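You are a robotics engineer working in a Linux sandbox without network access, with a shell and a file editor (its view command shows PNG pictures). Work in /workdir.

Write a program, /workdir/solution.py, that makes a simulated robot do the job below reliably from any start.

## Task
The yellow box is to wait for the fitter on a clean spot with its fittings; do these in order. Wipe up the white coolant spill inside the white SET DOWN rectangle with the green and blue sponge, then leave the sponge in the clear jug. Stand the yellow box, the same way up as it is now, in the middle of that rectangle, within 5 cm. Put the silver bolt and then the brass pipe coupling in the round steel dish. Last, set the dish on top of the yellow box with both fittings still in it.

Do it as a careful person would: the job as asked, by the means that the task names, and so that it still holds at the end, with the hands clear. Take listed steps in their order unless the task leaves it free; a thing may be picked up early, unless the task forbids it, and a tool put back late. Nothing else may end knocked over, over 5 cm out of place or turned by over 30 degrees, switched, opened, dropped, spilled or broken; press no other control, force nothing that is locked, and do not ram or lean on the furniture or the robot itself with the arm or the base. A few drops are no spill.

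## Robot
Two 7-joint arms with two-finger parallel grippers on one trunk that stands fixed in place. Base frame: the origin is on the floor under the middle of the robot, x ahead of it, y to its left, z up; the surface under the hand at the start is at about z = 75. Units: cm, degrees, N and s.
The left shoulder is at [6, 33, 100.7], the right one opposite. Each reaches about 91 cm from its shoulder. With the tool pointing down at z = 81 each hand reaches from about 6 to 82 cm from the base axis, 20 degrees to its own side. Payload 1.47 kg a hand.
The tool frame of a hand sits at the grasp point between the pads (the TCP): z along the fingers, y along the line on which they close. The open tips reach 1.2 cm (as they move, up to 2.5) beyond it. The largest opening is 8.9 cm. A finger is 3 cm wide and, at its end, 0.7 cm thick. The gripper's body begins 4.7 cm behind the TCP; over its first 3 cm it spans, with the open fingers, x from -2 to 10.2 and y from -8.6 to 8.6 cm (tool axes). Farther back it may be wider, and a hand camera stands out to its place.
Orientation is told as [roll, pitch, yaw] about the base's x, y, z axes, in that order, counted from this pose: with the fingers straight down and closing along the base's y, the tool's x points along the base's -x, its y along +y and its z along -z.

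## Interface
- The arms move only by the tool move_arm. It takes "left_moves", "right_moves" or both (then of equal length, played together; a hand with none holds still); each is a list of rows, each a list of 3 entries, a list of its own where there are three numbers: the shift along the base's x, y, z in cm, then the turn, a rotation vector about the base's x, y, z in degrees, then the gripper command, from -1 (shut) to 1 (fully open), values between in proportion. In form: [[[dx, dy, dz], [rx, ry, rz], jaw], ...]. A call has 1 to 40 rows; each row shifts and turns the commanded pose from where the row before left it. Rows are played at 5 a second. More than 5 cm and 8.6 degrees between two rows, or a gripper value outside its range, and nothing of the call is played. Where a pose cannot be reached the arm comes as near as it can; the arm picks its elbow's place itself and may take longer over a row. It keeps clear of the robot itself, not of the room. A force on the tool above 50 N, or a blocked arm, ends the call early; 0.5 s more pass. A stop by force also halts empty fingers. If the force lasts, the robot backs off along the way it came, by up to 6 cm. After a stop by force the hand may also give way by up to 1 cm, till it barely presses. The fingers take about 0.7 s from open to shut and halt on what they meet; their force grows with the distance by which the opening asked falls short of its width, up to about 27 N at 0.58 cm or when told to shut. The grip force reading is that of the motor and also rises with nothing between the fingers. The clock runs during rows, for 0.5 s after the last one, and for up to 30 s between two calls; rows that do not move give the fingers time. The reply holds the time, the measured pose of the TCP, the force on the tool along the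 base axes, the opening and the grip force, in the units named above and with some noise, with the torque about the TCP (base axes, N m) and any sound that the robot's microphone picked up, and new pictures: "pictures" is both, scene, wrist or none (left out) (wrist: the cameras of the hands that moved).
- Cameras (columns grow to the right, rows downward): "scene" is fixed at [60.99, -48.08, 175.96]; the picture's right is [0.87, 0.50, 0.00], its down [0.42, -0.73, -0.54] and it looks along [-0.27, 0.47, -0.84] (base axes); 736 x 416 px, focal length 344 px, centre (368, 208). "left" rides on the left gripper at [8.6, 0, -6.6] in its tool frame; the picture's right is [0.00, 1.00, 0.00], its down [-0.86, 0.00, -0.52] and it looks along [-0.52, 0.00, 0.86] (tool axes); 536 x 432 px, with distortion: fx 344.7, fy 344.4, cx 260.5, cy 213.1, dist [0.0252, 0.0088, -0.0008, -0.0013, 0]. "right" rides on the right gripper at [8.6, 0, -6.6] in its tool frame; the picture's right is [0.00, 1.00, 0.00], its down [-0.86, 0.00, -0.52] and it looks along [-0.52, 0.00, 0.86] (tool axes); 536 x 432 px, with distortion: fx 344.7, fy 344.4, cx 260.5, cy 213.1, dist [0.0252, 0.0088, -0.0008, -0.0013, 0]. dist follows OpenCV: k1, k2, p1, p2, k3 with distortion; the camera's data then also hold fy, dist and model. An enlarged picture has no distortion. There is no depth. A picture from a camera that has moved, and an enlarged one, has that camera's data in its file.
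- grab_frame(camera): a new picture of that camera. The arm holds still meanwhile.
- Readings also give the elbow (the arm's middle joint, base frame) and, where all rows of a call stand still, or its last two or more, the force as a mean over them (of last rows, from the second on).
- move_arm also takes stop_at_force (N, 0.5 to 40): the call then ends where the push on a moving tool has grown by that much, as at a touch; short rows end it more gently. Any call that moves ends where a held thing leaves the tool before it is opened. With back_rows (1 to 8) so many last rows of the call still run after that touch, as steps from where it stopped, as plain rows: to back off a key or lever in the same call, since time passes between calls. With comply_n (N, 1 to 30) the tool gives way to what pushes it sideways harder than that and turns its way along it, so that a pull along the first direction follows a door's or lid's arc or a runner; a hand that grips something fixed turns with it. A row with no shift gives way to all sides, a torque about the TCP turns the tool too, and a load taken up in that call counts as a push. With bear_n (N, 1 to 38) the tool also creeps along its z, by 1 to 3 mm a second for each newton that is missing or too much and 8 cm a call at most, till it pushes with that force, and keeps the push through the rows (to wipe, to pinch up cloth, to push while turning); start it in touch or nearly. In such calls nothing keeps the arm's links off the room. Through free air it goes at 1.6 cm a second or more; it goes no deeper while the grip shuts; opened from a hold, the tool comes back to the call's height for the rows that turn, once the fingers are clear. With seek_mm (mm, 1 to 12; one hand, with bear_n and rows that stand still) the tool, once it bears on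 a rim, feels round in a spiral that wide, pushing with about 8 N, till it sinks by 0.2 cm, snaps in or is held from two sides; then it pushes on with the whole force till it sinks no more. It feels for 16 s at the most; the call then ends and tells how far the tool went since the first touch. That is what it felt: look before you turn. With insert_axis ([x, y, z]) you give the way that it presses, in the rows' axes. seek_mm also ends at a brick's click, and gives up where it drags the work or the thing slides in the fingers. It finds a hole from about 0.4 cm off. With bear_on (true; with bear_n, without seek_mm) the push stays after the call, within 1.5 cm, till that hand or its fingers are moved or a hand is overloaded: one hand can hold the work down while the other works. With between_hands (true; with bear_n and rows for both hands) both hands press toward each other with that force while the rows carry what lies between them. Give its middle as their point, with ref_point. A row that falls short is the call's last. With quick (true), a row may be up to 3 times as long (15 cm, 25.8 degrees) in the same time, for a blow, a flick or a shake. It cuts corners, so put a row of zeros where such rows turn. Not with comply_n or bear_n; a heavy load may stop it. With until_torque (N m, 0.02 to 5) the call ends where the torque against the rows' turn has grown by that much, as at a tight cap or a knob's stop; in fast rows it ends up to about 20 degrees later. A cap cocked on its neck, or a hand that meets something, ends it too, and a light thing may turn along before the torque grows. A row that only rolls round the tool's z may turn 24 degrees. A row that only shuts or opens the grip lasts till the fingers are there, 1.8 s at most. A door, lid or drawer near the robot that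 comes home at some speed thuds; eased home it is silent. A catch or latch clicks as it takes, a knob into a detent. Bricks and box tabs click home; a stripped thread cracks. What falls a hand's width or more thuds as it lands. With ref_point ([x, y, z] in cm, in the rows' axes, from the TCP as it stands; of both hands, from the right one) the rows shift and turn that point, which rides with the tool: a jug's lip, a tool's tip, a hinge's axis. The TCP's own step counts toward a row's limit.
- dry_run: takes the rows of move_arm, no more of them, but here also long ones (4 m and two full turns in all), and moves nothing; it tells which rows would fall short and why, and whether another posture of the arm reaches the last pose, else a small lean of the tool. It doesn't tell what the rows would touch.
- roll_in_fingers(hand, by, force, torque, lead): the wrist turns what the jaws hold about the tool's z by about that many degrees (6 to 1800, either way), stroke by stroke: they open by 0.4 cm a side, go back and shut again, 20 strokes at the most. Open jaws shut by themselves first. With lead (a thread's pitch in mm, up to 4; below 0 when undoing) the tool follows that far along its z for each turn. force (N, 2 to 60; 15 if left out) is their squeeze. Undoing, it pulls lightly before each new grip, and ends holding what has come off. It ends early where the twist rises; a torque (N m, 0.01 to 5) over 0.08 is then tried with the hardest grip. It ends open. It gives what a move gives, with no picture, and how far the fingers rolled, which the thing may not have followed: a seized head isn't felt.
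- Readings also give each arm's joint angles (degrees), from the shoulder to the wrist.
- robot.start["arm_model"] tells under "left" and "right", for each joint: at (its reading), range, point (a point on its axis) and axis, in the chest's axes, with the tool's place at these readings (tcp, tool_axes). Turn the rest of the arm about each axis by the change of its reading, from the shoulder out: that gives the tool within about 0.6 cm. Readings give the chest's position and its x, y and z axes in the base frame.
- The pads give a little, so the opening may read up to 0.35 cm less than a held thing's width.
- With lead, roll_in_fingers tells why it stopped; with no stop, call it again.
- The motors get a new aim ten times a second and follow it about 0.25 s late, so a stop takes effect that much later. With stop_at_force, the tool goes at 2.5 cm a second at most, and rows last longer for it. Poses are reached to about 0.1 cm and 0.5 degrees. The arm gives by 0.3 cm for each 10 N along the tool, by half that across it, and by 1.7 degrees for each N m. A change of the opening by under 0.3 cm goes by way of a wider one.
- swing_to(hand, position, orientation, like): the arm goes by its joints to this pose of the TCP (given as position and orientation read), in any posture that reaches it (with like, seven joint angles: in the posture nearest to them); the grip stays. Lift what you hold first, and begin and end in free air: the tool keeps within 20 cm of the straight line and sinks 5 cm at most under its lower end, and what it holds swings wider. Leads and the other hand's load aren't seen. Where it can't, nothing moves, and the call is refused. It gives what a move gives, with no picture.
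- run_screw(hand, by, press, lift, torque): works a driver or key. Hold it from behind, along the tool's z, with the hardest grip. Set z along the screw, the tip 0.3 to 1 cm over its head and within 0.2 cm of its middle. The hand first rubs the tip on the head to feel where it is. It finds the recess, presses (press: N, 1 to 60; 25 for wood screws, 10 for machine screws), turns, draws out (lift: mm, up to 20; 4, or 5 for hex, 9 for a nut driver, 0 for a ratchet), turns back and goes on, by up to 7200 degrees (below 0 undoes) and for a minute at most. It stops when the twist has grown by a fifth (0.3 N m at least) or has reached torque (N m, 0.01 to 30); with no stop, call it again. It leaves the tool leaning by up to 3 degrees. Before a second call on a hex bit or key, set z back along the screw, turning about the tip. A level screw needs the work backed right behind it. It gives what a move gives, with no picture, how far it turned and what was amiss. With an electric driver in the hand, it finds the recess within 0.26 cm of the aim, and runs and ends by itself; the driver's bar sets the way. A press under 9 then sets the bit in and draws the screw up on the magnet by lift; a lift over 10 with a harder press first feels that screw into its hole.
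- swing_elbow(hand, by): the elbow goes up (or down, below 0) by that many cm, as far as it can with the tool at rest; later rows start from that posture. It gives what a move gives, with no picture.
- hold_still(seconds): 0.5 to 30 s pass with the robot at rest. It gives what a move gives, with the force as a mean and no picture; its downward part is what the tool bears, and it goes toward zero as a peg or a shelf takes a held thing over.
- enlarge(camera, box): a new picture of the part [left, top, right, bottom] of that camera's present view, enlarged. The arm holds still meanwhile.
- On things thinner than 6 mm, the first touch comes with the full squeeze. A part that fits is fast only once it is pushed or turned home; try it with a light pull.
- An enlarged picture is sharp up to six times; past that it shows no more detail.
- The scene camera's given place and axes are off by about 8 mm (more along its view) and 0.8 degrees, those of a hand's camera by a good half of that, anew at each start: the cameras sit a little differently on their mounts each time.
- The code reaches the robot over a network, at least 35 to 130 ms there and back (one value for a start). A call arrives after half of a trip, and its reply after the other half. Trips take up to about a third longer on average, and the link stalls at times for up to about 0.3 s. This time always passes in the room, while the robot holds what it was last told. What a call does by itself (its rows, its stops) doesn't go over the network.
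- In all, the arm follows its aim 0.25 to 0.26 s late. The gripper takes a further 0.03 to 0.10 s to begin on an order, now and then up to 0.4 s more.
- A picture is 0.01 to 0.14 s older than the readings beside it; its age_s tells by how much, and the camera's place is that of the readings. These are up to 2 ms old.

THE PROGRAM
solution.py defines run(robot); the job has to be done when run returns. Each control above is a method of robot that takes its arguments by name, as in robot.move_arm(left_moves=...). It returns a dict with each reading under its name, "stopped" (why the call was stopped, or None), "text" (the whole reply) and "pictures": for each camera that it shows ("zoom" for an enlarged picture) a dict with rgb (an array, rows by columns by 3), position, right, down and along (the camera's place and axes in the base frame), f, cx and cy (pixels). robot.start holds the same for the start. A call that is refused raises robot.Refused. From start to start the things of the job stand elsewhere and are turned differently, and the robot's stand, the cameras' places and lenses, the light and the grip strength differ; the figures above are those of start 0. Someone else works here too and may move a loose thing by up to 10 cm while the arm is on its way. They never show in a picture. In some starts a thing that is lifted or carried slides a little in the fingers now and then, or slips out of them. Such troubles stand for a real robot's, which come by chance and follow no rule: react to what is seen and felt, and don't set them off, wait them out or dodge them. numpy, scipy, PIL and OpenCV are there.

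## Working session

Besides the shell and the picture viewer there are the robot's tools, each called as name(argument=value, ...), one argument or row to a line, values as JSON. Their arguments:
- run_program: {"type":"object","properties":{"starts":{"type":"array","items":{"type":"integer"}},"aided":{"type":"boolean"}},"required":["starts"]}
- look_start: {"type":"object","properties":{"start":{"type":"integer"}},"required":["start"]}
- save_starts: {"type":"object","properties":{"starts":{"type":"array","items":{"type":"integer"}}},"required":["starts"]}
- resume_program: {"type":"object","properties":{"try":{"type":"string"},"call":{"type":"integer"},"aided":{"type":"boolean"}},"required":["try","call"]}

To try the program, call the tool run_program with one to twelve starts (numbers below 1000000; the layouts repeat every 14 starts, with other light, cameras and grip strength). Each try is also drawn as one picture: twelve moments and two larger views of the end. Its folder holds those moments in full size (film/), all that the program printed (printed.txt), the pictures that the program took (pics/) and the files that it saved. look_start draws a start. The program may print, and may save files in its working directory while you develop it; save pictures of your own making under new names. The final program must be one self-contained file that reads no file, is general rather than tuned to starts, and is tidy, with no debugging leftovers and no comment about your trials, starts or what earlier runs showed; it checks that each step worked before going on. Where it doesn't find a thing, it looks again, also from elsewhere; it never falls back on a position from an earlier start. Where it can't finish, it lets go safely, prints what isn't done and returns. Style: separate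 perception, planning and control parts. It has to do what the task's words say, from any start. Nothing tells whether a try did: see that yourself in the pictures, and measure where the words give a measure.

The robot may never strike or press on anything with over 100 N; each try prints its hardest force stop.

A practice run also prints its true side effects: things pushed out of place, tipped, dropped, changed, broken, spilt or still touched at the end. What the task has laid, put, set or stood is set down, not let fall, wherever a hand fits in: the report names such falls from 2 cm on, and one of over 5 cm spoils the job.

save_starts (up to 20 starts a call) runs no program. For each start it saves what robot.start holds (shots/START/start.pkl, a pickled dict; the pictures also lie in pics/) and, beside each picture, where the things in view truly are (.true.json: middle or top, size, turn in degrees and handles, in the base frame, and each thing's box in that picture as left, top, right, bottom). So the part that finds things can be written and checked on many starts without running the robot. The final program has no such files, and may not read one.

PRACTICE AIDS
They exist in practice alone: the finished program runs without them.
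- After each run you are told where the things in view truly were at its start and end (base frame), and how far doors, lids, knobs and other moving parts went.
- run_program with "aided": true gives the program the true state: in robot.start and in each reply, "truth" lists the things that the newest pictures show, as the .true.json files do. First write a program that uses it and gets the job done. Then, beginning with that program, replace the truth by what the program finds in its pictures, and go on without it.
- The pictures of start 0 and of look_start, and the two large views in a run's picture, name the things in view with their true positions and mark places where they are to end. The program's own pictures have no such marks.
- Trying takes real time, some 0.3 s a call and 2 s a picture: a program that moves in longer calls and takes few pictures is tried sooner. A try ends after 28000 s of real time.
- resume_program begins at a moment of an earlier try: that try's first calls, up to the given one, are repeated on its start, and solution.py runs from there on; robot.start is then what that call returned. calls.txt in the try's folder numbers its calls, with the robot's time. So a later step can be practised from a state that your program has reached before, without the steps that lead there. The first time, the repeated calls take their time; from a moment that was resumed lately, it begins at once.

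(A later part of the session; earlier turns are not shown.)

```bash
cd /workdir && cat src/00_head.py src/50_control.py src/51_lookout.py
```

```text
"""Clean the SET DOWN area, stand the yellow box on it and put the dish with its fittings on top.

The parts are, in order: the things' dimensions, geometry, perception, planning, control and the job.
Lengths are in cm, forces in N and angles in degrees, in the robot's base frame unless told otherwise.
"""
import itertools
from dataclasses import dataclass, replace
from functools import cached_property

import cv2
import numpy as np
from scipy import ndimage, optimize
from scipy.spatial.transform import Rotation

# ======================================================================================================
# Dimensions
# ======================================================================================================

BENCH_Z = 75.0
AREA_SIZE = (21.6, 42.0)                    # outside of the SET DOWN tape
TAPE_WIDTH = 0.8
LABEL = ((-9.1, -7.2), (-5.9, 7.2))         # corners of the lettered label, from the middle of the area

# Length, width and height. The box is open at its own -x; the jug's handle is at its own +x.
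SIZE = {"sponge": (9.6, 6.6, 3.2), "box": (15.6, 25.0, 21.6), "jug": (12.0, 12.0, 14.5), "dish": (15.0, 15.0, 4.2),
        "bolt": (5.8, 1.2, 1.4), "coupling": (5.2, 2.9, 2.7)}
FITTINGS = ("bolt", "coupling")
RINGS = {"jug": ((4.15, 0.0), (4.95, 0.0), (5.9, 14.5)), "dish": ((6.3, 1.2), (7.5, 4.0))}     # radius and height
JUG_HANDLE = ((5.5, -1.2, 3.0), (10.3, 1.2, 13.2))
JUG_SPOUT = ((-7.2, -1.5, 11.0), (-5.0, 1.5, 14.5))
JUG_EDGES = (((6.3, -1.2), (9.5, -1.2), 13.0), ((6.3, 1.2), (9.5, 1.2), 13.0), ((9.8, -0.9), (9.8, 0.9), 12.6),
             ((-7.0, -0.8), (-4.6, -3.8), 14.5), ((-7.0, 0.8), (-4.6, 3.8), 14.5))      # two ends and the height
DISH_WALL_SLOPE = 20.0
DISH_FLOOR = 1.4                            # its height above the foot
BOX_LIP_X = -6.3                            # free edge of the top sheet
BOX_MASS_X = 2.2                            # centre of mass

# The bench and its fixed equipment, as (low corner, high corner) from the middle of the SET DOWN area.
WORKTOP = ((-35.5, -75.0), (12.0, 35.0))
EQUIPMENT = {
    "fixtures": ((12.3, -60.0, 0.0), (45.0, 24.0, 11.0)),
    "control box": ((-5.0, 24.5, 0.0), (35.0, 38.0, 10.5)),
    "left fence": ((-42.0, 43.0, -75.0), (60.0, 80.0, 150.0)),
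    "right fence": ((-42.0, -120.0, -75.0), (60.0, -82.0, 150.0)),
    "machine": ((30.0, -110.0, 0.0), (90.0, 80.0, 150.0)),
}

HANDS = ("left", "right")
FULL_GAP = 8.88


def DEBUG(*words):
    pass


class Setback(Exception):
    """A step didn't work out; it is worth looking again and repeating it."""


class GiveUp(Exception):
    """A step can't be done."""



# ======================================================================================================
# Control: one arm
# ======================================================================================================

STILL = ([0.0, 0.0, 0.0], [0.0, 0.0, 0.0])
MOST_ROWS = 40


class Arm:
    """One arm with its hand. The newest readings are shared by both arms."""

    def __init__(self, robot, readings, hand):
        self.robot, self.readings, self.hand = robot, readings, hand
        chest = Pose(np.array(readings["chest position"], float), np.array(readings["chest axes"], float).T)
        self.model = ArmModel(robot.start["arm_model"][hand], chest)
        self.aim = self.pose
        self.asked_gap = FULL_GAP
        self.trail = []

    def read(self, name):
        return np.array(self.readings[f"{self.hand}_{name}"], float)

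    @property
    def pose(self):
        turned = Rotation.from_euler("xyz", self.read("orientation"), degrees=True).as_matrix()
        return Pose(self.read("position"), turned @ FINGERS_DOWN)

    @property
    def gap(self):
        return float(self.read("finger_gap"))

    @property
    def course(self):
        """An empty course that starts where the arm is."""
        return Course(self.model, self.aim, self.read("joint angles"))

    @property
    def balls(self):
        hand = place_balls(self.pose, hand_balls(self.gap))
        return np.vstack([self.model.balls(self.read("joint angles"), np.empty((0, 4))), hand])

    def note(self, reply):
        self.readings.update({name: value for name, value in reply.items() if name != "pictures"})
        return reply["stopped"]

    def play(self, poses, rest_rows=0, **options):
        """Goes through the poses, and keeps them as its trail; tells why it stopped early, or None."""
        jaw = float(np.clip(2 * self.asked_gap / FULL_GAP - 1, -1.0, 1.0))
        for first in range(0, max(len(poses), rest_rows), MOST_ROWS):
            part = list(poses[first:first + MOST_ROWS])
            rows = [[(b.p - a.p).tolist(), Rotation.from_matrix(b.R @ a.R.T).as_rotvec(degrees=True).tolist(), jaw]
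                    for a, b in zip([self.aim, *part], part)] or [[*STILL, jaw]] * rest_rows
            stopped = self.note(self.robot.move_arm(**{f"{self.hand}_moves": rows}, **options))
            goal = [self.aim, *part][-1]
            if not stopped and np.linalg.norm(self.pose.p - goal.p) > 1.5:
                stopped = "it fell short"
            if stopped:
                self.aim = self.pose
                self.trail += part[:np.argmin([np.linalg.norm(pose.p - self.aim.p) for pose in part or [goal]])]
                return stopped
            self.aim = goal
            self.trail += part
        return None

    def go(self, poses, **options):
        stopped = self.play(poses, **options)
        if stopped:
            raise Setback(f"the {self.hand} arm stopped: {stopped}")

    def feel(self, goal, force):
        """Creeps to the goal, most slowly at the end, till something is touched; tells how far is left."""
        distance = np.linalg.norm(goal.p - self.aim.p)
        near = goal.shifted((self.aim.p - goal.p) * min(2.0 / distance, 1.0))
        self.play(leg(self.aim, near, 0.5) + leg(near, goal, 0.2), stop_at_force=force)
        return float(np.linalg.norm(goal.p - self.aim.p))

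    def set_gap(self, gap):
        rows = 3 + int(abs(gap - self.gap) / 2.5)
        self.asked_gap = gap
        self.play([], rest_rows=rows)

    def weigh(self):
        self.note(self.robot.hold_still(seconds=0.8))
        return -float(self.read("force")[2])

    def swing(self, goals):
        """Goes by its joints to the pose and the posture of each of the courses in turn."""
        for goal in goals:
            angles = Rotation.from_matrix(goal.pose.R @ FINGERS_DOWN.T).as_euler("xyz", degrees=True)
            try:
                stopped = self.note(self.robot.swing_to(hand=self.hand, position=goal.pose.p.tolist(),
                                                        orientation=angles.tolist(), like=goal.joints.tolist()))
            except self.robot.Refused as refusal:
                raise Setback(f"the {self.hand} arm can't swing: {refusal}") from None
            self.aim = self.pose if stopped else goal.pose
            if stopped:
                raise Setback(f"the {self.hand} arm stopped: {stopped}")

    def park(self, bodies):
        rest = self.model.rest
        if np.linalg.norm(self.pose.p - rest.pose.p) > 1.5:
            self.swing(self.course.swings_to(rest, bodies) or [rest])


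# ======================================================================================================
# Control: looking
# ======================================================================================================

# Where the TCP stands for a picture, from the middle of the area, with the tool's heading and pitch.
VIEWPOINTS = {"left": (((-20.0, 6.0, 44.0), 35.0, 18.0), ((-8.0, 10.0, 36.0), 180.0, 20.0)),
              "right": (((-20.0, -46.0, 44.0), -30.0, 18.0), ((-16.0, -26.0, 38.0), 180.0, 20.0))}
MORE_VIEWPOINTS = {"left": (((-24.0, 10.0, 36.0), 90.0, 20.0), ((-18.0, -6.0, 36.0), -120.0, 20.0)),
                   "right": (((-22.0, -52.0, 36.0), -120.0, 20.0), ((-22.0, -24.0, 36.0), 70.0, 20.0))}
STRAIGHT_AHEAD = Pose.upright((58.0, 10.0, BENCH_Z))


class Lookout:
    """Takes the cameras to where they see the bench, and reads the scene from their pictures."""

    def __init__(self, robot, arms):
        self.robot, self.arms = robot, arms
        self.models = {hand: arm.model for hand, arm in arms.items()}
        self.corrections = {}
        self.scene = self.distant_box = None

    def view_of(self, camera, picture):
        view = View.of(camera, picture, self.corrections.get(camera, NO_CORRECTION))
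        return view.without_balls(np.vstack([arm.balls for arm in self.arms.values()]))

    def view(self, camera):
        return self.view_of(camera, self.robot.grab_frame(camera=camera)["pictures"][camera])

    def tour(self, arm, poses, enough=None):
        """The views from those of the poses that the arm gets to; it ends at its rest."""
        views, bodies = [], Planner(self.models, arm.hand, self.scene).bodies()
        for pose in poses:
            joints = arm.model.posture(pose) if len(views) != enough else None
            swings = joints is not None and arm.course.swings_to(Course(arm.model, pose, joints), bodies)
            if swings:
                arm.swing(swings)
                views.append(self.view(arm.hand))
        arm.park(bodies)
        return views

    def round_of(self, viewpoints):
        views = []
        for hand, arm in self.arms.items():
            views += self.tour(arm, [self.scene.area @ Pose(np.array(point), tool_axes(heading, pitch))
                                     for point, heading, pitch in viewpoints[hand]])
        return views

    def close_views(self, thing, count):
        """Views of the thing from near by, across each other."""
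        hand = nearest_first(self.models, thing.pose.p)[0]
        z, side = max(thing.pose.p[2] + thing.size[2] + 19.0, SWING_Z + 2.0), 1.0 if hand == "left" else -1.0
        poses = [Pose(thing.pose.p - 6.0 * direction(heading), tool_axes(heading, 5.0)).at_height(z)
                 for heading in side * np.array([100.0, -160.0, 30.0, -90.0])]
        return self.tour(self.arms[hand], poses, count)

    def first_views(self):
        """Finds the area, and with its tape how the hand cameras sit; gives the views that this took."""
        area = find_area([self.view_of(*shown) for shown in self.robot.start["pictures"].items()])
        for arm in self.arms.values():
            arm.park(Scene(area or STRAIGHT_AHEAD, {}).equipment)
        for _ in range(3):
            self.scene = Scene(area or STRAIGHT_AHEAD, {})
            views = self.round_of(VIEWPOINTS)
            area = find_area(views) or find_area([self.view("scene"), *self.round_of(MORE_VIEWPOINTS)])
            if area and level_distance(area.p, self.scene.area.p) < 6.0:
                area, self.corrections = fit_area(views, area)
                self.scene = Scene(area, {})
                return [view.corrected(self.corrections[view.hand]) for view in views]
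        raise GiveUp("the SET DOWN rectangle isn't to be seen")

    def survey(self):
        """The scene as it is now, and the views of it. What isn't seen at once is looked for from more places."""
        views = self.round_of(VIEWPOINTS) if self.corrections else self.first_views()
        scene = read_scene(views, self.scene)
        if len(scene.things) < len(SIZE):
            views += self.round_of(MORE_VIEWPOINTS)
            if "dish" in scene.things:
                views += self.close_views(scene["dish"], 2)
            scene = read_scene(views, self.scene)
        jug = scene.things.get("jug")
        if jug and jug is not self.scene.things.get("jug"):
            self.scene = scene
            scene = scene.with_thing(replace(jug, pose=turned_to_handle(jug.pose, views + self.close_views(jug, 1))))
        self.scene = scene
        if "box" in scene.things:
            chart = Chart(scene["box"].pose, (60.0, 60.0), 1.0)
            self.distant_box = find_on_bench("box", [self.view("scene")], scene, chart, scene["box"])[1]
        return scene, views

    def confirm(self, name, arm, load=()):
        """The thing as a fresh picture shows it. The box is too big for the near hand's camera, so the fixed one is asked."""
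        if name != "box":
            thing = find_again(name, [self.view(arm.hand).without(load)], self.scene)
        elif self.distant_box.pose:
            thing = find_again(name, [self.view("scene").without(load)], self.scene.with_thing(self.distant_box)) and self.scene[name]
        else:
            thing = self.scene[name]
        if thing is None:
            raise Setback(f"the {name} isn't where it was")
        return thing
```

```bash
cd /workdir && cat src/52_worker.py src/60_job.py
```

```text
# ======================================================================================================
# Control: carrying out an errand
# ======================================================================================================

# What the hand reads with the thing in it: least and most opening, least grip force, least weight.
HELD = {"sponge": (1.0, 8.0, 2.0, None), "box": (0.05, 1.5, 8.0, 5.0), "dish": (0.05, 1.5, 8.0, 1.0),
        "bolt": (0.4, 1.8, 8.0, None), "coupling": (2.0, 3.4, 8.0, None)}


class Worker:
    """Takes a thing and puts it down as planned, checking each stage. The hand always ends empty and at rest."""

    def __init__(self, lookout, errand, reach):
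        self.lookout, self.errand, self.reach = lookout, errand, reach
        self.arm, self.planner = lookout.arms[reach.hand], Planner(lookout.models, reach.hand, lookout.scene)
        self.thing, self.grasp = lookout.scene[errand.name], reach.grasp
        self.grip = self.grasp.pose.inverse() @ self.thing.pose
        self.stop = None        # the grasp or place that the hand is in

    def run(self):
        try:
            self.approach()
            if self.errand.drags:
                self.drag()
            else:
                self.carry()
        finally:
            self.withdraw()

    def approach(self):
        """Goes to the outside of the grasp, looks whether the thing is still there, and feels its way in."""
        arm = self.arm
        arm.swing(self.reach.swings)
        arm.go(self.reach.way_down.poses)
        self.stop = replace(self.grasp, opening=FULL_GAP)
        seen = self.lookout.confirm(self.thing.name, arm)
        self.stop = self.grasp = self.grasp.moved(seen.pose @ self.thing.pose.inverse())
        arm.set_gap(self.grasp.opening)
        arm.go(leg(arm.aim, self.grasp.outside))
        if arm.feel(self.grasp.pose, 5.0) > 0.6:
            raise Setback(f"the fingers met something on the way to the {self.thing.name}")

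    def drag(self):
        arm, self.stop = self.arm, None
        if arm.feel(self.grasp.pose.raised(-2.5), 6.0) < 0.05:
            raise Setback(f"the fingers didn't find the top of the {self.thing.name}")
        self.grip = arm.aim.inverse() @ self.grasp.pose @ self.grip
        arm.go(self.delivery().across.poses)

    def carry(self):
        arm = self.arm
        arm.set_gap(self.grasp.squeeze)
        arm.trail = []
        try:
            arm.go(leg(arm.aim, self.grasp.pose.raised(self.grasp.lift), 1.0))
            self.stop = None
            self.check_hold()
            if self.errand.strokes:
                self.wipe()
            self.set_down(self.bring())
        except Setback:
            if self.holds():
                self.put_back()
            raise

    def holds(self):
        least, most, force, weight = HELD[self.thing.name]
        pinched = least <= self.arm.gap <= most and self.arm.read("grasp_force") > force
        return pinched and (weight is None or self.arm.weigh() > weight)

    def check_hold(self):
        if not self.holds():
            raise Setback(f"the {self.thing.name} isn't in the hand")

    def wipe(self):
        arm = self.arm
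        strokes = self.planner.strokes(self.errand, arm.course, self.grip, arm.gap)
        if strokes is None:
            raise Setback("there is no room to wipe")
        above, wiped, _ = strokes
        arm.go(above.poses)
        if not 0.05 < arm.feel(wiped.poses[0].raised(-1.5), 5.0) < 3.0:
            raise Setback("the sponge didn't come down on the bench")
        arm.go(polyline([arm.aim, *(corner.at_height(arm.aim.p[2] - 0.1) for corner in wiped.poses[1:])], 1.5))
        arm.go(leg(arm.aim, arm.aim.raised(3.0)))
        self.check_hold()

    def delivery(self):
        delivery = self.planner.delivery(self.errand, self.arm.course, self.grip, self.arm.gap)
        if delivery is None:
            raise Setback(f"there is no way on with the {self.thing.name}")
        return delivery

    def bring(self):
        """Carries the thing to just above its place, and looks whether its holder is still there; gives the place."""
        arm, holder, delivery = self.arm, self.errand.holder, self.delivery()
        arm.go(delivery.across.poses)
        self.check_hold()
        if not holder:
            return delivery.place
        load = [body.hull(0.8) for body in replace(self.thing, pose=arm.pose @ self.grip).bodies]
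        seen = self.lookout.confirm(holder, arm, load)
        place = delivery.place.moved(Pose.upright(seen.pose.p - self.planner.scene[holder].pose.p))
        arm.go(leg(arm.aim, place.pose.raised(place.lift)))
        return place

    def set_down(self, place):
        """Lowers the thing till it rests, and lets go."""
        beyond = 1.2 if place.press else 0.0
        left = self.arm.feel(place.pose.raised(-beyond), place.press or 3.0)
        if left > beyond + 2.5 or (place.press and left < 0.05):
            raise Setback(f"the {self.thing.name} didn't come to rest where it should")
        self.let_go(place)

    def let_go(self, place):
        self.arm.set_gap(place.opening)
        self.stop = place.moved(Pose.upright(self.arm.aim.p - place.pose.p))
        self.thing = replace(self.thing, pose=self.arm.aim @ self.grip)

    def put_back(self):
        """Takes the thing back the way it came."""
        arm, lifted = self.arm, self.grasp.pose.p[2] + self.grasp.lift - 0.01
        way = list(itertools.dropwhile(lambda pose: pose.p[2] < lifted, arm.trail))
        arm.play(polyline([arm.aim, *way[::-1]]))
        arm.feel(arm.aim.at_height(self.grasp.pose.p[2] - 1.2), self.grasp.press)
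        self.let_go(self.grasp.moved(arm.aim @ self.grasp.pose.inverse()))

    def withdraw(self):
        arm, name = self.arm, self.thing.name
        stop = self.stop or Stop(arm.aim, self.grasp.opening, arm.aim.backed(9.0))
        if arm.asked_gap < stop.opening:
            arm.set_gap(stop.opening)
        afterwards = self.planner.around(name) + self.thing.bodies
        if arm.aim.p[2] < SWING_Z - 1.0:
            out = self.planner.way_out(arm.course, stop, self.planner.around(name, self.errand.holder), afterwards)
            arm.play(out.poses if out else polyline([arm.aim, stop.outside, high_poses(arm.model, stop.outside)[0]]))
        if arm.asked_gap < FULL_GAP:
            arm.set_gap(FULL_GAP)
        arm.park(afterwards)


# ======================================================================================================
# The job
# ======================================================================================================

STEPS = {"spill": "the spill is not wiped up", "sponge": "the sponge is not in the jug",
         "box": "the box is not in the middle of the rectangle", "bolt": "the bolt is not in the dish",
         "coupling": "the coupling is not in the dish", "dish": "the dish is not on the box"}
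MOST_TRIES = 7          # for each step
BOX_TOLERANCE = 3.5
TRACE_OF_SPILL = 25     # cells of white that don't count


class Job:
    """Looks at the bench, does the first step that isn't done, and looks again, until all are."""

    def __init__(self, robot):
        readings = dict(robot.start)
        arms = {hand: Arm(robot, readings, hand) for hand in HANDS}
        self.lookout = Lookout(robot, arms)
        self.failed_grasps = []
        self.spill, self.wipes = None, 0
        self.undone = list(STEPS)

    def run(self):
        tries = dict.fromkeys(STEPS, 0)
        while True:
            scene = self.take_stock()
            if not self.undone:
                return
            step = self.undone[0]
            tries[step] += 1
            if tries[step] > MOST_TRIES:
                raise GiveUp(f"{MOST_TRIES} tries were not enough")
            try:
                self.work_on(step, scene)
            except Setback as setback:
                print(f"Setback: {setback}")

    def take_stock(self):
        scene, views = self.lookout.survey()
        if "sponge" in self.undone:
            self.spill, _ = find_spill(scene.hiding(views), scene.area)
            DEBUG("spill", len(self.spill), _)
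        self.undone = [step for step in STEPS if not self.is_done(step, scene)]
        DEBUG("undone", self.undone)
        return scene

    def is_done(self, step, scene):
        if step == "spill":
            return self.wipes > 0 and len(self.spill) < TRACE_OF_SPILL
        if step not in scene.things:
            return step == "sponge" and step not in self.undone
        if step == "box":
            return level_distance(scene["box"].pose.p, scene.area.p) < BOX_TOLERANCE
        return scene[step].stowed

    def errands_for(self, step, scene):
        """The errand that does the step, or first makes room for it, and what may help where that can't be done."""
        models = self.lookout.models
        for name in FITTINGS if step in ("spill", "box") else ():
            if name in scene.things and not scene[name].stowed and in_the_way(scene, scene[name].pose.p, 4.0):
                return moving_aside(name, models), dragging(name, models)
        if step == "spill":
            return wiping(self.spill, models), dragging("sponge", models)
        if step == "sponge":
            return stowing(step), relaying(models), dragging(step, models)
        if step in FITTINGS:
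            return stowing(step), dragging(step, models)
        return (STANDING_BOX if step == "box" else stowing(step),)

    def work_on(self, step, scene):
        errands = self.errands_for(step, scene)
        plans = ((errand, plan_errand(errand, scene, self.lookout.models, self.failed_grasps)) for errand in errands)
        plan = roomiest((plan for plan in plans if plan[1]), lambda plan: plan[1].way_in.room, 1.0, most=len(errands))
        if plan is None:
            raise Setback(f"there is no way to take the {errands[0].name}")
        errand, reach = plan
        DEBUG("errand", step, errand.name, "drag" * errand.drags, reach.hand, reach.grasp.pose.p.round(1), reach.way_in.joints.round())
        try:
            Worker(self.lookout, errand, reach).run()
        except Setback:
            self.failed_grasps.append(reach.grasp.pose)
            raise
        self.wipes += errand.strokes is not None


def run(robot):
    job = Job(robot)
    try:
        job.run()
        print("The job is done.")
    except (GiveUp, Setback) as trouble:
        print(f"Stopped, as {trouble}: " + "; ".join(STEPS[step] for step in job.undone) + ".")
```

```bash
cd /workdir && cat src/30_paths.py src/40_errands.py
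```

```text
# ======================================================================================================
# Planning: the robot's shape, obstacles and paths
# ======================================================================================================

JOINT_MARGIN = 6.0
STRAIGHTEST_ELBOW = 32.0
TURN_WEIGHT = 20.0      # cm that a radian counts for when solving for joints


def tip_reach(gap):
    """How far the fingertips stand out beyond the TCP."""
    return float(np.interp(gap, (0.0, 2.4, 4.5, 5.8, 7.5, FULL_GAP), (2.35, 2.5, 2.38, 2.15, 1.75, 1.2)))


def hand_balls(gap):
    """Balls (x, y, z, radius) in the tool frame that fill the hand."""
    tip, pad = tip_reach(gap), gap / 2
    gaps = (0.0, 3.1, 5.8, FULL_GAP)
    link_y, link_z = np.interp(gap, gaps, (4.4, 5.9, 7.0, 7.9)), np.interp(gap, gaps, (-3.9, -4.5, -5.5, -6.9))
    half = [(x, pad + 0.35, tip - 0.35, 0.35) for x in (-1.2, 0.0, 1.2)]
    half += [(x, pad + 0.7, tip - back, 0.7) for x in (-0.9, 0.9) for back in (1.5, 3.0)]
    half += [(x, pad + 0.95, tip - 4.6, 0.7) for x in (-0.7, 0.7)]
    half += [(0.0, (pad + 0.95 + link_y) / 2, (tip - 4.6 + link_z) / 2, 0.8), (0.0, link_y, link_z, 0.8)]
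    half += [(0.0, 2.9, -7.0, 2.4), (0.0, 2.0, -10.5, 3.2), (0.0, 1.2, -14.0, 3.9)]
    middle = [(0.0, 0.0, -7.0, 2.4), (0.0, 0.0, -19.0, 5.0), (0.0, 0.0, -24.5, 5.5),
              (-4.0, 0.0, -9.3, 2.1), (-4.0, 0.0, -11.0, 2.1), (9.2, 0.0, -8.2, 2.0), (5.5, 0.0, -10.8, 1.2)]
    return np.array(half + [(x, -y, z, r) for x, y, z, r in half] + middle)


class ArmModel:
    """Kinematics of one arm."""

    LINK_RADII = np.array([7.0, 7.0, 8.0, 6.5, 6.0, 6.0, 6.0, 5.5, 5.5, 6.0])

    def __init__(self, model, chest):
        self.zero = np.array(model["at"], float)
        self.low, self.high = np.array(model["range"], float).T
        self.points = chest.to_world(model["point"])
        self.axes = np.array(model["axis"], float) @ chest.R.T
        self.axes /= np.linalg.norm(self.axes, axis=1, keepdims=True)
        self.tool = chest @ Pose(np.array(model["tcp"], float),
                                 Rotation.from_matrix(np.array(model["tool_axes"], float).T).as_matrix())
        self.cross = np.cross(np.eye(3), self.axes[:, None, :])
        self.shoulder = self.points[0]

    @cached_property
    def rest(self):
        """The arm drawn back and up, out of the other's way."""
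        return self.waiting(24.0, 4.0, 24.0)

    @cached_property
    def ready(self):
        """The hand high over the middle of the bench."""
        return self.waiting(36.0, -20.0, 22.0)

    def waiting(self, ahead, outward, up):
        side = np.sign(self.shoulder[1])
        pose = Pose(self.shoulder + (ahead, side * outward, up), tool_axes(side * 120.0))
        return Course(self, pose, self.posture(pose))

    def forward(self, joints):
        """The tool's pose, and a point on and the axis of each joint."""
        angles = np.radians(joints - self.zero)[:, None, None]
        turns = np.eye(3) + np.sin(angles) * self.cross + (1 - np.cos(angles)) * (self.cross @ self.cross)
        R, shift = np.eye(3), np.zeros(3)
        points, axes = np.empty((7, 3)), np.empty((7, 3))
        for i in range(7):
            points[i], axes[i] = R @ self.points[i] + shift, R @ self.axes[i]
            R = R @ turns[i]
            shift = points[i] - R @ self.points[i]
        return Pose(shift, R) @ self.tool, points, axes

    def allows(self, joints):
        return bool(np.all((joints > self.low + JOINT_MARGIN) & (joints < self.high - JOINT_MARGIN)))

    def solve(self, joints, goal, rounds=8):
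        """Joints that reach the goal with the least motion, as the robot's own choice does; or None."""
        for _ in range(rounds):
            tool, points, axes = self.forward(joints)
            twist = cv2.Rodrigues(goal.R @ tool.R.T)[0].ravel()
            error = np.concatenate([goal.p - tool.p, TURN_WEIGHT * twist])
            if error @ error < 0.04:
                return joints
            lever = tool.p - points
            linear = axes[:, (1, 2, 0)] * lever[:, (2, 0, 1)] - axes[:, (2, 0, 1)] * lever[:, (1, 2, 0)]
            jacobian = np.vstack([linear.T, TURN_WEIGHT * axes.T])
            change = np.degrees(jacobian.T @ np.linalg.solve(jacobian @ jacobian.T + 2.0 * np.eye(6), error))
            joints = joints + change * min(1.0, 25.0 / np.abs(change).max())
        return None

    def posture(self, goal, wrist=(0.0, 70.0)):
        """Joints for the goal with the elbow up and joints five and six near the given angles; or None."""
        towards = heading_of(goal.backed(24.7).p - self.shoulder) * np.sign(self.axes[0, 2])
        joints = np.array([towards, 10.0, 0.0, 100.0, *wrist, 0.0])
        joints[6] = heading_of((self.forward(joints)[0].R.T @ goal.R)[:, 0]) * np.sign(self.axes[6] @ self.tool.R[:, 2])
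        joints = self.solve(joints, goal, rounds=40)
        if joints is None:
            return None
        joints[6] = wrap(joints[6])
        return joints if self.allows(joints) and joints[3] > STRAIGHTEST_ELBOW else None

    def follow(self, joints, poses):
        """The joints at each of the poses, or None where the arm can't keep to them in comfort."""
        track = []
        for pose in poses:
            after = self.solve(joints, pose)
            if after is None or not self.allows(after) or np.abs(after - joints).max() > 35.0:
                return None
            if after[3] < min(STRAIGHTEST_ELBOW, joints[3] - 0.5):
                return None
            joints = after
            track.append(joints)
        return track

    def balls(self, joints, tool_balls):
        """Balls in the base frame that fill the arm's links, and then the given ones of the tool frame."""
        tool, points, axes = self.forward(joints)
        elbow, wrist = points[3], points[4]
        forearm = axes[4] * np.sign(axes[4] @ (elbow - wrist))
        links = [(self.shoulder + points[2]) / 2, points[2], elbow]
        links += [wrist + along * forearm for along in (30.0, 22.0, 14.0, 7.0)]
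        links += [wrist + 3.0 * axes[5], wrist - 3.0 * axes[5], wrist]
        centres = np.vstack([links, tool.to_world(tool_balls[:, :3])])
        return np.column_stack([centres, np.concatenate([self.LINK_RADII, tool_balls[:, 3]])])


@dataclass(frozen=True, eq=False)
class Course:
    """Where an arm will be after some poses, and the least room that it has on the way."""
    model: ArmModel
    pose: Pose
    joints: np.ndarray
    poses: tuple = ()
    room: float = np.inf

    def onward(self):
        """An empty course from the end of this one."""
        return replace(self, poses=())

    def room_along(self, track, shape, bodies):
        """The room at each of the postures. The fingers and the load may come down to the bench, the rest nearly."""
        balls = np.array([self.model.balls(joints, shape) for joints in track])
        bulky = balls[:, balls[0, :, 3] > 0.75]
        return np.minimum(clearance(balls, bodies), 3.0 * ((bulky[..., 2] - bulky[..., 3]).min(axis=1) - BENCH_Z - 0.3))

    def along(self, poses, shape, bodies, margin):
        """The course continued through the poses, or None. A tight start may be left, but not made tighter."""
        if not poses:
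            return self
        track = self.model.follow(self.joints, poses)
        if track is None:
            return None
        room = self.room_along([self.joints] + track, shape, bodies)
        if room[1:].min() < min(margin, room[0] - 0.2) or room[-1] < min(margin, room[0] + 0.5):
            return None
        return replace(self, pose=poses[-1], joints=track[-1], poses=self.poses + tuple(poses),
                       room=min(self.room, room[1:].min()))

    def straight(self, goal, shape, bodies, margin=0.3, step=2.5):
        return self.along(leg(self.pose, goal, step), shape, bodies, margin)

    def travel(self, goal, shape, bodies, margin=1.5, step=4.5):
        """The course continued to the goal by the lowest free way up, across and down; or None."""
        if clearance(place_balls(goal, shape), bodies) < margin:
            return None
        lowest = min(self.pose.p[2], goal.p[2])
        heights = [lowest, lowest + 2.0] + [z for z in BENCH_Z + np.array([12.0, 22.0, 30.0, 38.0]) if z > lowest + 4.0]
        for height in heights:
            first = self.pose.at_height(max(height, self.pose.p[2]))
            last = goal.at_height(max(height, goal.p[2]))
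            poses = leg(self.pose, first, step) + leg(first, last, step) + leg(last, goal, step)
            if all(clearance(place_balls(pose, shape), bodies) > margin for pose in poses[len(poses) // 3::3]):
                course = self.along(poses, shape, bodies, margin)
                if course:
                    return course
        return None

    def swings_to(self, goal, bodies):
        """The courses to swing to in turn, so that the open hand and the arm keep well clear on the way to the goal."""
        for route in ([goal], [self.model.ready, goal]):
            track = np.vstack([np.linspace(a.joints, b.joints, 14) for a, b in zip([self, *route], route)])
            room = self.room_along(track, hand_balls(FULL_GAP), bodies)
            if room.min() > min(3.0, room[0] - 0.1):
                return route
        return None


# ======================================================================================================
# Planning: errands, each of which takes a thing and puts it down elsewhere
# ======================================================================================================

SWING_Z = BENCH_Z + 31.0                    # the empty hand swings only from this height up
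ROOMY = 1.5                                 # a plan with this much room needs no better one
WRIST_DOWN = ((0.0, 70.0),)                 # joints five and six to start from, for a hand that points down
WRIST_LEVEL = ((-120.0, 50.0), (120.0, 50.0))


@dataclass(frozen=True, eq=False)
class Stop:
    """A pose at which the hand grips or lets go, and how the empty hand gets in or out."""
    pose: Pose
    opening: float
    outside: Pose
    squeeze: float = 0.0    # the opening asked for in the grip
    lift: float = 3.0       # the full hand comes and goes straight over this height
    press: float = 3.5      # the push that tells that the thing is down; with none it is let go unsupported
    rank: float = 0.0       # the lower, the better

    def moved(self, change):
        return replace(self, pose=change @ self.pose, outside=change @ self.outside)


@dataclass(frozen=True, eq=False)
class Errand:
    """grasps(scene, shoulder) and places(scene, grip, tool) give the stops to choose from, the best first."""
    name: str
    grasps: object
    places: object
    holder: str = None
    strokes: object = None  # what is done with the thing on the way
    drags: bool = False     # the thing isn't lifted, but slid along under the fingertips
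    wrists: tuple = WRIST_DOWN
    step: float = 4.0
    margin: float = 1.5


@dataclass(frozen=True, eq=False)
class Reach:
    """The way of the empty hand: swings to above the thing, then rows to the outside of the grasp and into it."""
    hand: str
    grasp: Stop
    swings: list
    way_down: Course
    way_in: Course


@dataclass(frozen=True, eq=False)
class Delivery:
    """The way of the full hand to just above the place."""
    place: Stop
    across: Course
    room: float


@dataclass(frozen=True, eq=False)
class Planner:
    """Plans for one arm, while the other is at rest."""
    models: dict
    hand: str
    scene: Scene

    @property
    def model(self):
        return self.models[self.hand]

    @cached_property
    def fixed(self):
        coarse = np.array([(3.0, 0.0, -5.0, 9.0), (0.0, 0.0, -17.0, 6.0)])
        others = [model for model in self.models.values() if model is not self.model]
        return self.scene.equipment + [Balls(model.balls(model.rest.joints, coarse)) for model in others]

    def bodies(self, *but):
        return self.fixed + self.scene.bodies(*but)

    def around(self, name, *but):
        """The bodies that are left when the thing is taken with what is in it."""
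        return self.bodies(name, *self.scene.contents(name), *but)

    def reach(self, name, grasp, wrist):
        """The reach from the arm's rest to the grasp, or None."""
        narrow, wide = hand_balls(grasp.opening), hand_balls(FULL_GAP)
        beside = self.bodies(name, self.scene[name].stowed and HOLDERS[name])
        if clearance(place_balls(grasp.pose, narrow), beside) < 0.3:
            return None
        for pose in high_poses(self.model, grasp.outside):
            joints = self.model.posture(pose, wrist)
            if joints is None:
                continue
            entry = Course(self.model, pose, joints)
            way_down = entry.straight(grasp.outside, wide, self.bodies(), 1.0, 4.5)
            way_in = way_down and way_down.onward().straight(grasp.pose, narrow, beside)
            swings = way_in and self.model.rest.swings_to(entry, self.bodies())
            if swings:
                return Reach(self.hand, grasp, swings, way_down, way_in)
        return None

    def way_out(self, course, stop, beside, afterwards):
        """The course of the empty hand from the stop to a pose from which it can swing to its rest; or None."""
        out = course.straight(stop.outside, hand_balls(stop.opening), beside)
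        for pose in high_poses(self.model, stop.outside) if out else ():
            up = out.straight(pose, hand_balls(stop.opening), beside, 1.0, 4.5)
            if up and up.swings_to(self.model.rest, afterwards):
                return up
        return None

    def delivery(self, errand, course, grip, gap):
        """A good delivery for a hand that has lifted the thing, or None; grip is the thing's pose in the tool frame."""
        thing = self.scene[errand.name]
        shape, around = loaded_shape(thing, grip, gap), self.around(errand.name)
        beside = self.around(errand.name, errand.holder) + (self.scene["jug"].bodies[1:2] if errand.holder == "jug" else [])

        def deliveries():
            for place in errand.places(self.scene, grip, course.pose):
                if clearance(place_balls(place.pose, np.vstack([shape, hand_balls(place.opening)])), beside) < 0.3:
                    continue
                if self.model.solve(course.joints, place.pose, rounds=20) is None:
                    continue
                carry = course.straight if errand.drags else course.travel
                across = carry(place.pose.raised(place.lift), shape, around, errand.margin, errand.step)
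                down = across and across.straight(place.pose, shape, beside)
                away = down and self.way_out(down, place, beside, around + replace(thing, pose=place.pose @ grip).bodies)
                if away:
                    yield Delivery(place, across, away.room)

        return roomiest(deliveries(), lambda delivery: delivery.room, min(ROOMY, course.room), most=4)

    def strokes(self, errand, course, grip, gap):
        return errand.strokes(self.scene, course, grip, loaded_shape(self.scene[errand.name], grip, gap), self.around(errand.name))

    def whole(self, errand, grasp, wrist):
        """The reach to the grasp, if the whole errand can be done from it; else None."""
        reach = self.reach(errand.name, grasp, wrist)
        if reach is None:
            return None
        thing = self.scene[errand.name]
        grip = grasp.pose.inverse() @ thing.pose
        clear = self.around(errand.name, thing.stowed and HOLDERS[errand.name])
        course = reach.way_in.straight(grasp.pose.raised(grasp.lift), loaded_shape(thing, grip, grasp.squeeze), clear)
        if course and errand.strokes:
            course = (self.strokes(errand, course, grip, grasp.squeeze) or [None])[-1]
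        return reach if course and self.delivery(errand, course.onward(), grip, grasp.squeeze) else None


def plan_errand(errand, scene, models, failed=()):
    """The reach with which one of the arms can do the whole errand, or None. Grasps that have failed come last."""
    def rank(choice):
        pose = choice[1].pose
        return choice[1].rank + sum(np.allclose(pose.R, old.R, atol=0.1) and level_distance(pose.p, old.p) < 1.0 for old in failed)

    planners = [Planner(models, hand, scene) for hand in nearest_first(models, scene[errand.name].pose.p)]
    choices = [(planner, grasp, wrist) for planner in planners
               for grasp in errand.grasps(scene, planner.model.shoulder) for wrist in errand.wrists]
    reaches = (planner.whole(errand, grasp, wrist) for planner, grasp, wrist in sorted(choices, key=rank))
    return roomiest(filter(None, reaches), lambda reach: reach.way_in.room, ROOMY, most=6)


def roomiest(plans, room, enough, most):
    """The first plan with enough room, or else the one with the most among the first few."""
    tried = []
    for plan in itertools.islice(plans, most):
        if room(plan) >= enough:
            return plan
        tried.append(plan)
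    return max(tried, key=room, default=None)


def loaded_shape(thing, grip, gap):
    """The hand's balls with the thing in it."""
    points = replace(thing, pose=Pose.upright((0.0, 0.0, 0.0))).bodies[0].surface()
    return np.vstack([hand_balls(gap), np.insert(grip.to_world(points), 3, 0.0, axis=1)])


def high_poses(model, pose):
    """Poses above this one from which the hand may swing, drawn toward the shoulder if need be."""
    inward = direction(heading_of(model.shoulder - pose.p))
    height = max(pose.p[2], SWING_Z + 6.0 * abs(pose.R[2, 1]))
    return [pose.at_height(height + more).shifted(pull * inward) for pull, more in ((0.0, 0.0), (9.0, 0.0), (4.0, 8.0))]


def nearest_first(models, point):
    return sorted(models, key=lambda hand: level_distance(models[hand].shoulder, point))


def by_turn(stops, tool):
    """The stops, those first that take the least turn from the tool's pose."""
    return sorted(stops, key=lambda stop: -np.trace(stop.pose.R @ tool.R.T))


def tip_depth(gap, pitch):
    """How far the lowest corner of the fingertips lies below the TCP."""
    return tip_reach(gap) * np.cos(np.radians(pitch)) + 1.55 * abs(np.sin(np.radians(pitch)))
```

```bash
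cd /workdir && cat src/41_task.py src/23_scene.py
```

```text
# ======================================================================================================
# Planning: the grasps and places of this job
# ======================================================================================================

def from_above(pose, opening, squeeze, hover=10.0, lift=3.0):
    """A stop that is entered along the fingers; the more upright these are, the better."""
    return Stop(pose, opening, pose.backed(hover), squeeze, lift, rank=round(1.0 + pose.R[2, 2], 2))


def graspable(name, grasps, scene, models, hands=HANDS):
    """Whether one of the hands gets to one of the first two grasps with room to spare."""
    for hand, grasp in itertools.product(hands, grasps(scene, None)[:2]):
        planner = Planner(models, hand, scene)
        reach = planner.reach(name, grasp, WRIST_DOWN[0])
        if reach and clearance(planner.model.balls(reach.way_in.joints, hand_balls(grasp.opening)), planner.bodies(name)) > 2.5:
            return True
    return False


def sponge_cross_grasps(scene, shoulder):
    """From above across the sponge's width, with the fingertips clear of the bench."""
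    sponge = scene["sponge"]
    _, width, height = sponge.size
    poses = [sponge.pose @ Pose((height + 0.2) * UP, tool_axes(flip, pitch))
             for pitch in (0.0, 20.0, -20.0, 35.0) for flip in (0.0, 180.0)]
    return [from_above(pose, min(width + 2.5, FULL_GAP), 0.7 * width) for pose in poses]


def sponge_end_grasps(scene, shoulder):
    """Across the sponge's width at its very end, with the fingers pointing along it as nearly as they can."""
    sponge = scene["sponge"]
    length, width, height = sponge.size
    opening, squeeze = min(width + 2.5, FULL_GAP), 0.5 * width
    if height > length:
        return [from_above(sponge.pose @ Pose((height - 0.3) * UP, tool_axes(flip)), opening, squeeze) for flip in (0.0, 180.0)]
    poses = [sponge.pose @ Pose.upright((0.0, 0.0, 0.0), flip)
             @ Pose(np.array([length / 2 - 0.2, 0.0, max(height / 2 + 1.0, tip_depth(squeeze, pitch) + 0.3)]), tool_axes(0.0, pitch))
             for pitch in (63.0, 55.0) for flip in (0.0, 180.0)]
    return [Stop(pose, opening, pose.backed(5.0).raised(5.0), squeeze) for pose in poses]


def jug_places(scene, grip, tool):
    """The sponge hangs almost upright over the jug's floor; the hand's linkage stays just above the rim."""
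    jug, sponge = scene["jug"], scene["sponge"]
    middle = grip.to_world(sponge.size[2] / 2 * UP)
    pitch = -15.0 if sponge.size[0] > sponge.size[2] else 0.0
    stops = []
    for heading in np.arange(0.0, 360.0, 20.0):
        axes = tool_axes(heading, pitch)
        point = jug.pose.p - pitch / 20.0 * direction(heading) - axes @ middle
        pose = Pose(point, axes).at_height(jug.pose.p[2] + jug.size[2] - 2.6)
        stops.append(Stop(pose, sponge.size[1] + 0.3, pose.backed(8.0), lift=14.5, press=0.0))
    return by_turn(stops, tool)


def sponge_lay_places(models, spill=()):
    """Places in the area that leave the spill's spot in view, and from which the sponge can be taken by its end."""
    def places(scene, grip, tool):
        sponge, now = scene["sponge"], tool @ grip
        spots = [scene.area @ Pose.upright((x, y, 0.0), yaw) for x in (-2.0, 3.0) for y in (0.0, -9.0, 9.0, -14.0, 14.0)
                 for yaw in np.arange(0.0, 360.0, 30.0)]
        spots = [spot for spot in spots if np.all(Block(spot, *standing(sponge.size)).distance(np.reshape(spill, (-1, 3))) > 1.5)]
        tried, hands = {}, nearest_first(models, scene["jug"].pose.p)[:1]
        for spot in sorted(spots, key=lambda spot: level_distance(spot.p, now.p) + 0.1 * abs(wrap(spot.yaw - now.yaw))):
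            key = (*np.round(spot.p, 1), round(spot.yaw) % 180)
            if key not in tried:
                tried[key] = graspable("sponge", sponge_end_grasps, scene.with_thing(replace(sponge, pose=spot)), models, hands)
            if tried[key]:
                yield from_above(spot @ grip.inverse(), min(sponge.size[1] + 2.0, FULL_GAP), 0.0, hover=5.0)
    return places


def wiping_strokes(spill):
    """Lanes along the area, to and fro, that cover the spill."""
    def strokes(scene, course, grip, shape, bodies):
        local = scene.area.to_local(spill)
        low, high = local.min(axis=0), local.max(axis=0)
        middle, half = (low[0] + high[0]) / 2, max((high[0] - low[0]) / 2 - 2.0, 0.0)
        lanes = middle + half * np.array([0.0, -1.0, 1.0, 0.0])
        now = course.pose @ grip
        turns = sorted(np.arange(0.0, 360.0, 45.0), key=lambda yaw: abs(wrap(scene.area.yaw + yaw - now.yaw)) + 2 * (yaw % 180))
        for yaw, order in itertools.product(turns, (1, -1)):
            ends = (low[1] - 4.5, high[1] + 4.5)[::order]
            corners = [scene.area @ Pose.upright((x, y, 0.0), yaw) @ grip.inverse()
                       for lane, x in enumerate(lanes) for y in ends[::(-1) ** lane]]
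            above = course.onward().travel(corners[0].raised(2.0), shape, bodies)
            wiped = above and above.onward().along(polyline([above.pose, *corners], 2.0), shape, bodies, 0.8)
            lifted = wiped and wiped.onward().straight(corners[-1].raised(3.0), shape, bodies)
            if lifted:
                return above, replace(wiped, poses=tuple(corners)), lifted
        return None
    return strokes


def box_grasps(scene, shoulder):
    """The top sheet is pinched from the open side, with the fingers pointing at the centre of mass."""
    box, stops = scene["box"], []
    for yaw, side in itertools.product((0.0, -10.0, 10.0, -20.0, 20.0), (90.0, -90.0)):
        depth = 4.0 - 0.02 * abs(yaw)
        x = BOX_LIP_X + depth
        point = np.array([x, (x - BOX_MASS_X) * np.tan(np.radians(yaw)), box.size[2] - 0.12])
        pose = box.pose @ Pose(point, tool_axes(yaw, -90.0) @ turn("z", side))
        stops.append(Stop(pose, 3.0, pose.backed(9.0), 0.0, lift=2.0, press=8.0))
    return stops


def box_places(scene, grip, tool):
    spots = [scene.area @ Pose.upright((x, y, 0.0), yaw) for x, y in ((0.0, 0.0), (1.5, 0.0), (0.0, -2.0), (0.0, 2.0))
             for yaw in (0.0, 8.0, -8.0)]
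    poses = [spot @ grip.inverse() for spot in spots]
    return [Stop(pose, 2.0, pose.backed(9.0), lift=2.0, press=8.0) for pose in poses]


def fitting_grasps(name):
    def grasps(scene, shoulder):
        thing, stops = scene[name], []
        width = thing.size[1]
        for (pitch, roll), flip in itertools.product(((0.0, 0.0), (0.0, 12.0), (0.0, -12.0), (20.0, 0.0), (-20.0, 0.0)), (0.0, 180.0)):
            axes = tool_axes(flip, pitch, roll)
            opening = width + 2.4
            height = tip_depth(width, pitch) + 0.2 + abs(np.sin(np.radians(roll))) * opening / 2
            point = axes[:, 2] * (height - thing.size[2] / 2) / axes[2, 2] + thing.size[2] / 2 * UP
            stops.append(from_above(thing.pose @ Pose(point, axes), opening, 0.0))
        return stops
    return grasps


def dish_places(name):
    """The first fitting goes to one side of the dish's floor, so that the second has room beside it."""
    def places(scene, grip, tool):
        dish, width = scene["dish"], scene[name].size[1]
        offsets = (3.2, -3.2) if name == "bolt" else (1.8, -1.8, 0.0)
        spots = [Pose.upright(dish.pose.p + DISH_FLOOR * UP, yaw) @ Pose.upright((0.0, offset, 0.0))
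                 for yaw in (tool @ grip).yaw + np.arange(0.0, 360.0, 15.0) for offset in offsets]
        return by_turn([from_above(spot @ grip.inverse(), width + 1.0, 0.0, hover=7.0, lift=6.5) for spot in spots], tool)
    return places


def top_presses(name):
    """The fingertips just over the thing's top, in a row along it, and leaning either way if need be."""
    def presses(scene, shoulder):
        thing = scene[name]
        gap = 0.4 * thing.size[0] - 1.4
        poses = [thing.pose @ Pose((thing.size[2] + 0.5) * UP, tool_axes(heading, pitch)).backed(tip_reach(gap))
                 for pitch in (0.0, -15.0, 15.0, -30.0, 30.0) for heading in (90.0, -90.0)]
        return [from_above(pose, gap, gap, lift=0.0) for pose in poses]
    return presses


def open_places(name, lift, models):
    """Places on the bench from which the thing is easy to take; a fitting's lie well outside the place of the box."""
    def places(scene, grip, tool):
        thing, now = scene[name], (tool @ grip).at_height(BENCH_Z)
        grasps = fitting_grasps(name) if name in FITTINGS else sponge_cross_grasps
        for distance, heading in itertools.product((6.0, 10.0, 14.0, 20.0, 26.0), np.arange(0.0, 360.0, 30.0)):
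            spot = now.shifted(distance * direction(heading))
            if not scene.on_worktop(spot.p, 6.0) or (name in FITTINGS and in_the_way(scene, spot.p, 10.0)):
                continue
            if graspable(name, grasps, scene.with_thing(replace(thing, pose=spot)), models):
                yield from_above(spot @ grip.inverse(), thing.size[1] + 1.5, 0.0, hover=7.0, lift=lift)
    return places


def in_the_way(scene, point, margin):
    """Whether the point lies within the margin of where the box is to stand."""
    return Block(scene.area, *standing(SIZE["box"])).distance(point) < margin


def dish_grasps(scene, shoulder):
    """The wall is pinched, on the side toward the shoulder if it can be, with the fingers along its slope."""
    dish, stops = scene["dish"], []
    radius, height = RINGS["dish"][1]
    nearest = heading_of(shoulder - dish.pose.p)
    for turned, side in itertools.product(sorted(np.arange(-160.0, 181.0, 20.0), key=abs), (1.0, -1.0)):
        outward = nearest + turned
        point = dish.pose.p + (radius - 0.2) * direction(outward) + (height - 0.05) * UP
        stops.append(from_above(Pose(point, tool_axes(outward + side * 90.0, 0.0, -side * DISH_WALL_SLOPE)), 3.0, 0.0))
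    return stops


def box_top_places(scene, grip, tool):
    box = scene["box"]
    middle = box.pose.to_world(((BOX_LIP_X + box.size[0] / 2) / 2, -0.5, box.size[2]))
    poses = [Pose.upright(middle, (tool @ grip).yaw + yaw) @ grip.inverse() for yaw in np.arange(0.0, 360.0, 20.0)]
    return by_turn([from_above(pose, 2.4, 0.0, hover=7.0, lift=3.0) for pose in poses], tool)


def wiping(spill, models):
    return Errand("sponge", sponge_cross_grasps, sponge_lay_places(models, spill), strokes=wiping_strokes(spill))


def relaying(models):
    return Errand("sponge", sponge_cross_grasps, sponge_lay_places(models))


def stowing(name):
    """The errand that brings a thing to its holder."""
    if name == "sponge":
        return Errand(name, sponge_end_grasps, jug_places, HOLDERS[name])
    if name == "dish":
        return Errand(name, dish_grasps, box_top_places, HOLDERS[name], step=3.0)
    return Errand(name, fitting_grasps(name), dish_places(name), HOLDERS[name])


def moving_aside(name, models):
    return Errand(name, fitting_grasps(name), open_places(name, 3.0, models))


def dragging(name, models):
    return Errand(name, top_presses(name), open_places(name, 0.0, models), drags=True, step=1.0, margin=0.8)


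STANDING_BOX = Errand("box", box_grasps, box_places, wrists=WRIST_LEVEL, step=2.5, margin=0.8)


# ======================================================================================================
# Perception: the whole scene
# ======================================================================================================

SURE = {"box": 0.55, "sponge": 0.6, "dish": 0.33, "jug": 0.25, "coupling": 0.3, "bolt": 0.42}   # least match, in search order
SPONGE_SIZES = tuple(tuple(SIZE["sponge"][i] for i in order) for order in ((0, 1, 2), (0, 2, 1), (1, 2, 0)))
HOLDERS = {"sponge": "jug", "bolt": "dish", "coupling": "dish", "dish": "box"}


@dataclass(frozen=True, eq=False)
class Thing:
    """A thing as it lies; stowed tells that it is in or on its holder."""
    name: str
    pose: Pose
    size: tuple
    stowed: bool = False

    @property
    def bodies(self):
        if self.name not in RINGS:
            return [Block(self.pose, *standing(self.size))]
        parts = (JUG_HANDLE, JUG_SPOUT) if self.name == "jug" else ()
        return [Drum(self.pose.p, self.size[0] / 2, self.size[2]), *(Block(self.pose, *part) for part in parts)]


@dataclass(frozen=True, eq=False)
class Scene:
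    area: Pose
    things: dict

    def __getitem__(self, name):
        if name not in self.things:
            raise Setback(f"the {name} isn't to be seen")
        return self.things[name]

    def with_thing(self, thing):
        return replace(self, things={**self.things, thing.name: thing})

    @property
    def equipment(self):
        return [Block(self.area, *corners) for corners in EQUIPMENT.values()]

    def bodies(self, *but):
        """The bodies of the things, but for those named."""
        return [body for name, thing in self.things.items() if name not in but for body in thing.bodies]

    def contents(self, holder):
        return [name for name, thing in self.things.items() if thing.stowed and HOLDERS[name] == holder]

    def on_worktop(self, points, margin):
        """Whether the points lie over the part of the bench that has no equipment."""
        local = self.area.to_local(points)[..., :2]
        within = np.all((local > np.add(WORKTOP[0], margin)) & (local < np.subtract(WORKTOP[1], margin)), axis=-1)
        return within & (Block(self.area, *EQUIPMENT["control box"]).distance(points) > margin + 2.0)

    def worktop_chart(self):
        low, high = np.array(WORKTOP)
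        return Chart(self.area @ Pose.upright((*(low + high) / 2, 0.0)), tuple(high - low), 0.2)

    def hiding(self, views, *but):
        """The views, blind to the things, but for those named."""
        return [view.without([body.hull(0.6) for body in self.bodies(*but)]) for view in views]


def find_on_bench(name, views, scene, chart, near=None):
    """The best match for a thing that stands on the bench within the chart, as (match, thing)."""
    if name in ("box", "sponge"):
        views = views if name == "box" else [view.without(scene.things["box"].bodies[0].hull(0.3)[None]) if "box" in scene.things
                                             else view for view in views]
        sizes = [near.size] if near else SPONGE_SIZES if name == "sponge" else [SIZE[name]]
        fits = [(*find_cuboid(name, views, chart, size, near and near.pose), size) for size in sizes]
        pose, match, size = max(fits, key=lambda fit: fit[1] + 0.1 * (fit[2] == SIZE[name]))
        return match, Thing(name, pose, size)
    inside = [other for other, holder in HOLDERS.items() if holder == name]
    views = [view.without(area_markings(scene.area)) for view in scene.hiding(views, name, *inside)]
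    if name in RINGS:
        pose, match = find_round(name, views, chart)
    else:
        pose, match = find_fitting(name, views, chart, scene.on_worktop(chart.points(), 0.4))
    return match, Thing(name, pose, SIZE[name])


def find_stowed(name, views, scene):
    """The best match for a thing in or on its holder, as (match, thing)."""
    holder = scene.things.get(HOLDERS.get(name))
    if holder is None:
        return 0.0, None
    if name == "sponge":
        return share_in_jug(views, holder), Thing(name, holder.pose, (2.0, 2.0, SIZE[name][0]), True)
    if name == "dish":
        pose, match = find_round(name, views, Chart(holder.pose.raised(holder.size[2]), (30.0, 36.0), 0.15))
    else:
        chart = Chart(holder.pose.raised(DISH_FLOOR), (16.0, 16.0), 0.12)
        views = scene.hiding(views, name, "dish", *(["box"] if holder.stowed else []))
        pose, match = find_fitting(name, views, chart, np.linalg.norm(chart.local, axis=2) < 5.6)
    return match, Thing(name, pose, SIZE[name], True)


def share_in_jug(views, jug):
    """The share of the sponge's outline that lies within the jug's, in the worst of at least two views."""
    hull, chart = jug.bodies[0].hull(), Chart(jug.pose, (40.0, 40.0), 1.0)
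    shares = [np.mean(beyond_outline(view, hull, patch[2]) < 0.3) for view in views
              if (patch := largest_patch("sponge", view, chart)) and len(patch[2]) > 10]
    return float(min(shares)) if len(shares) >= 2 else 0.0


def read_scene(views, before):
    """All things that the views show for sure. A jug that hasn't moved keeps the turn that it had before."""
    scene = Scene(before.area, {})
    for name, least in SURE.items():
        found = find_on_bench(name, views, scene, scene.worktop_chart()), find_stowed(name, views, scene)
        DEBUG(name, [(round(m, 2), t and t.pose and t.pose.p[:2].round(1).tolist()) for m, t in found])
        match, thing = max(found, key=lambda pair: pair[0])
        if name == "jug" and name in before.things:
            if match < least or level_distance(thing.pose.p, before[name].pose.p) < 0.5:
                match, thing = 1.0, before[name]
        if match > least:
            scene = scene.with_thing(thing)
        if name == "jug":
            match, sponge = find_stowed("sponge", views, scene)
            DEBUG("in jug", match)
            if match > 0.9:
                scene = scene.with_thing(sponge)
    return scene


def find_again(name, views, scene):
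    """The thing, if the views show it at or very near its last place; else None."""
    last = scene[name]
    span = last.size[0] + 10.0 if name not in ("box", "sponge") else 60.0
    match, thing = find_on_bench(name, views, scene, Chart(last.pose, (span, span), 0.12), last)
    DEBUG("again", name, round(match, 2), thing.pose and ((thing.pose.p - last.pose.p).round(2), round(thing.pose.yaw - last.pose.yaw)))
    if match < 0.8 * SURE[name] or level_distance(thing.pose.p, last.pose.p) > 2.0:
        return None
    turned = 0.0 if name in RINGS else wrap(thing.pose.yaw - last.pose.yaw, 180.0)
    return replace(thing, pose=Pose.upright(thing.pose.p, last.pose.yaw + turned)) if abs(turned) < 20.0 else None
```

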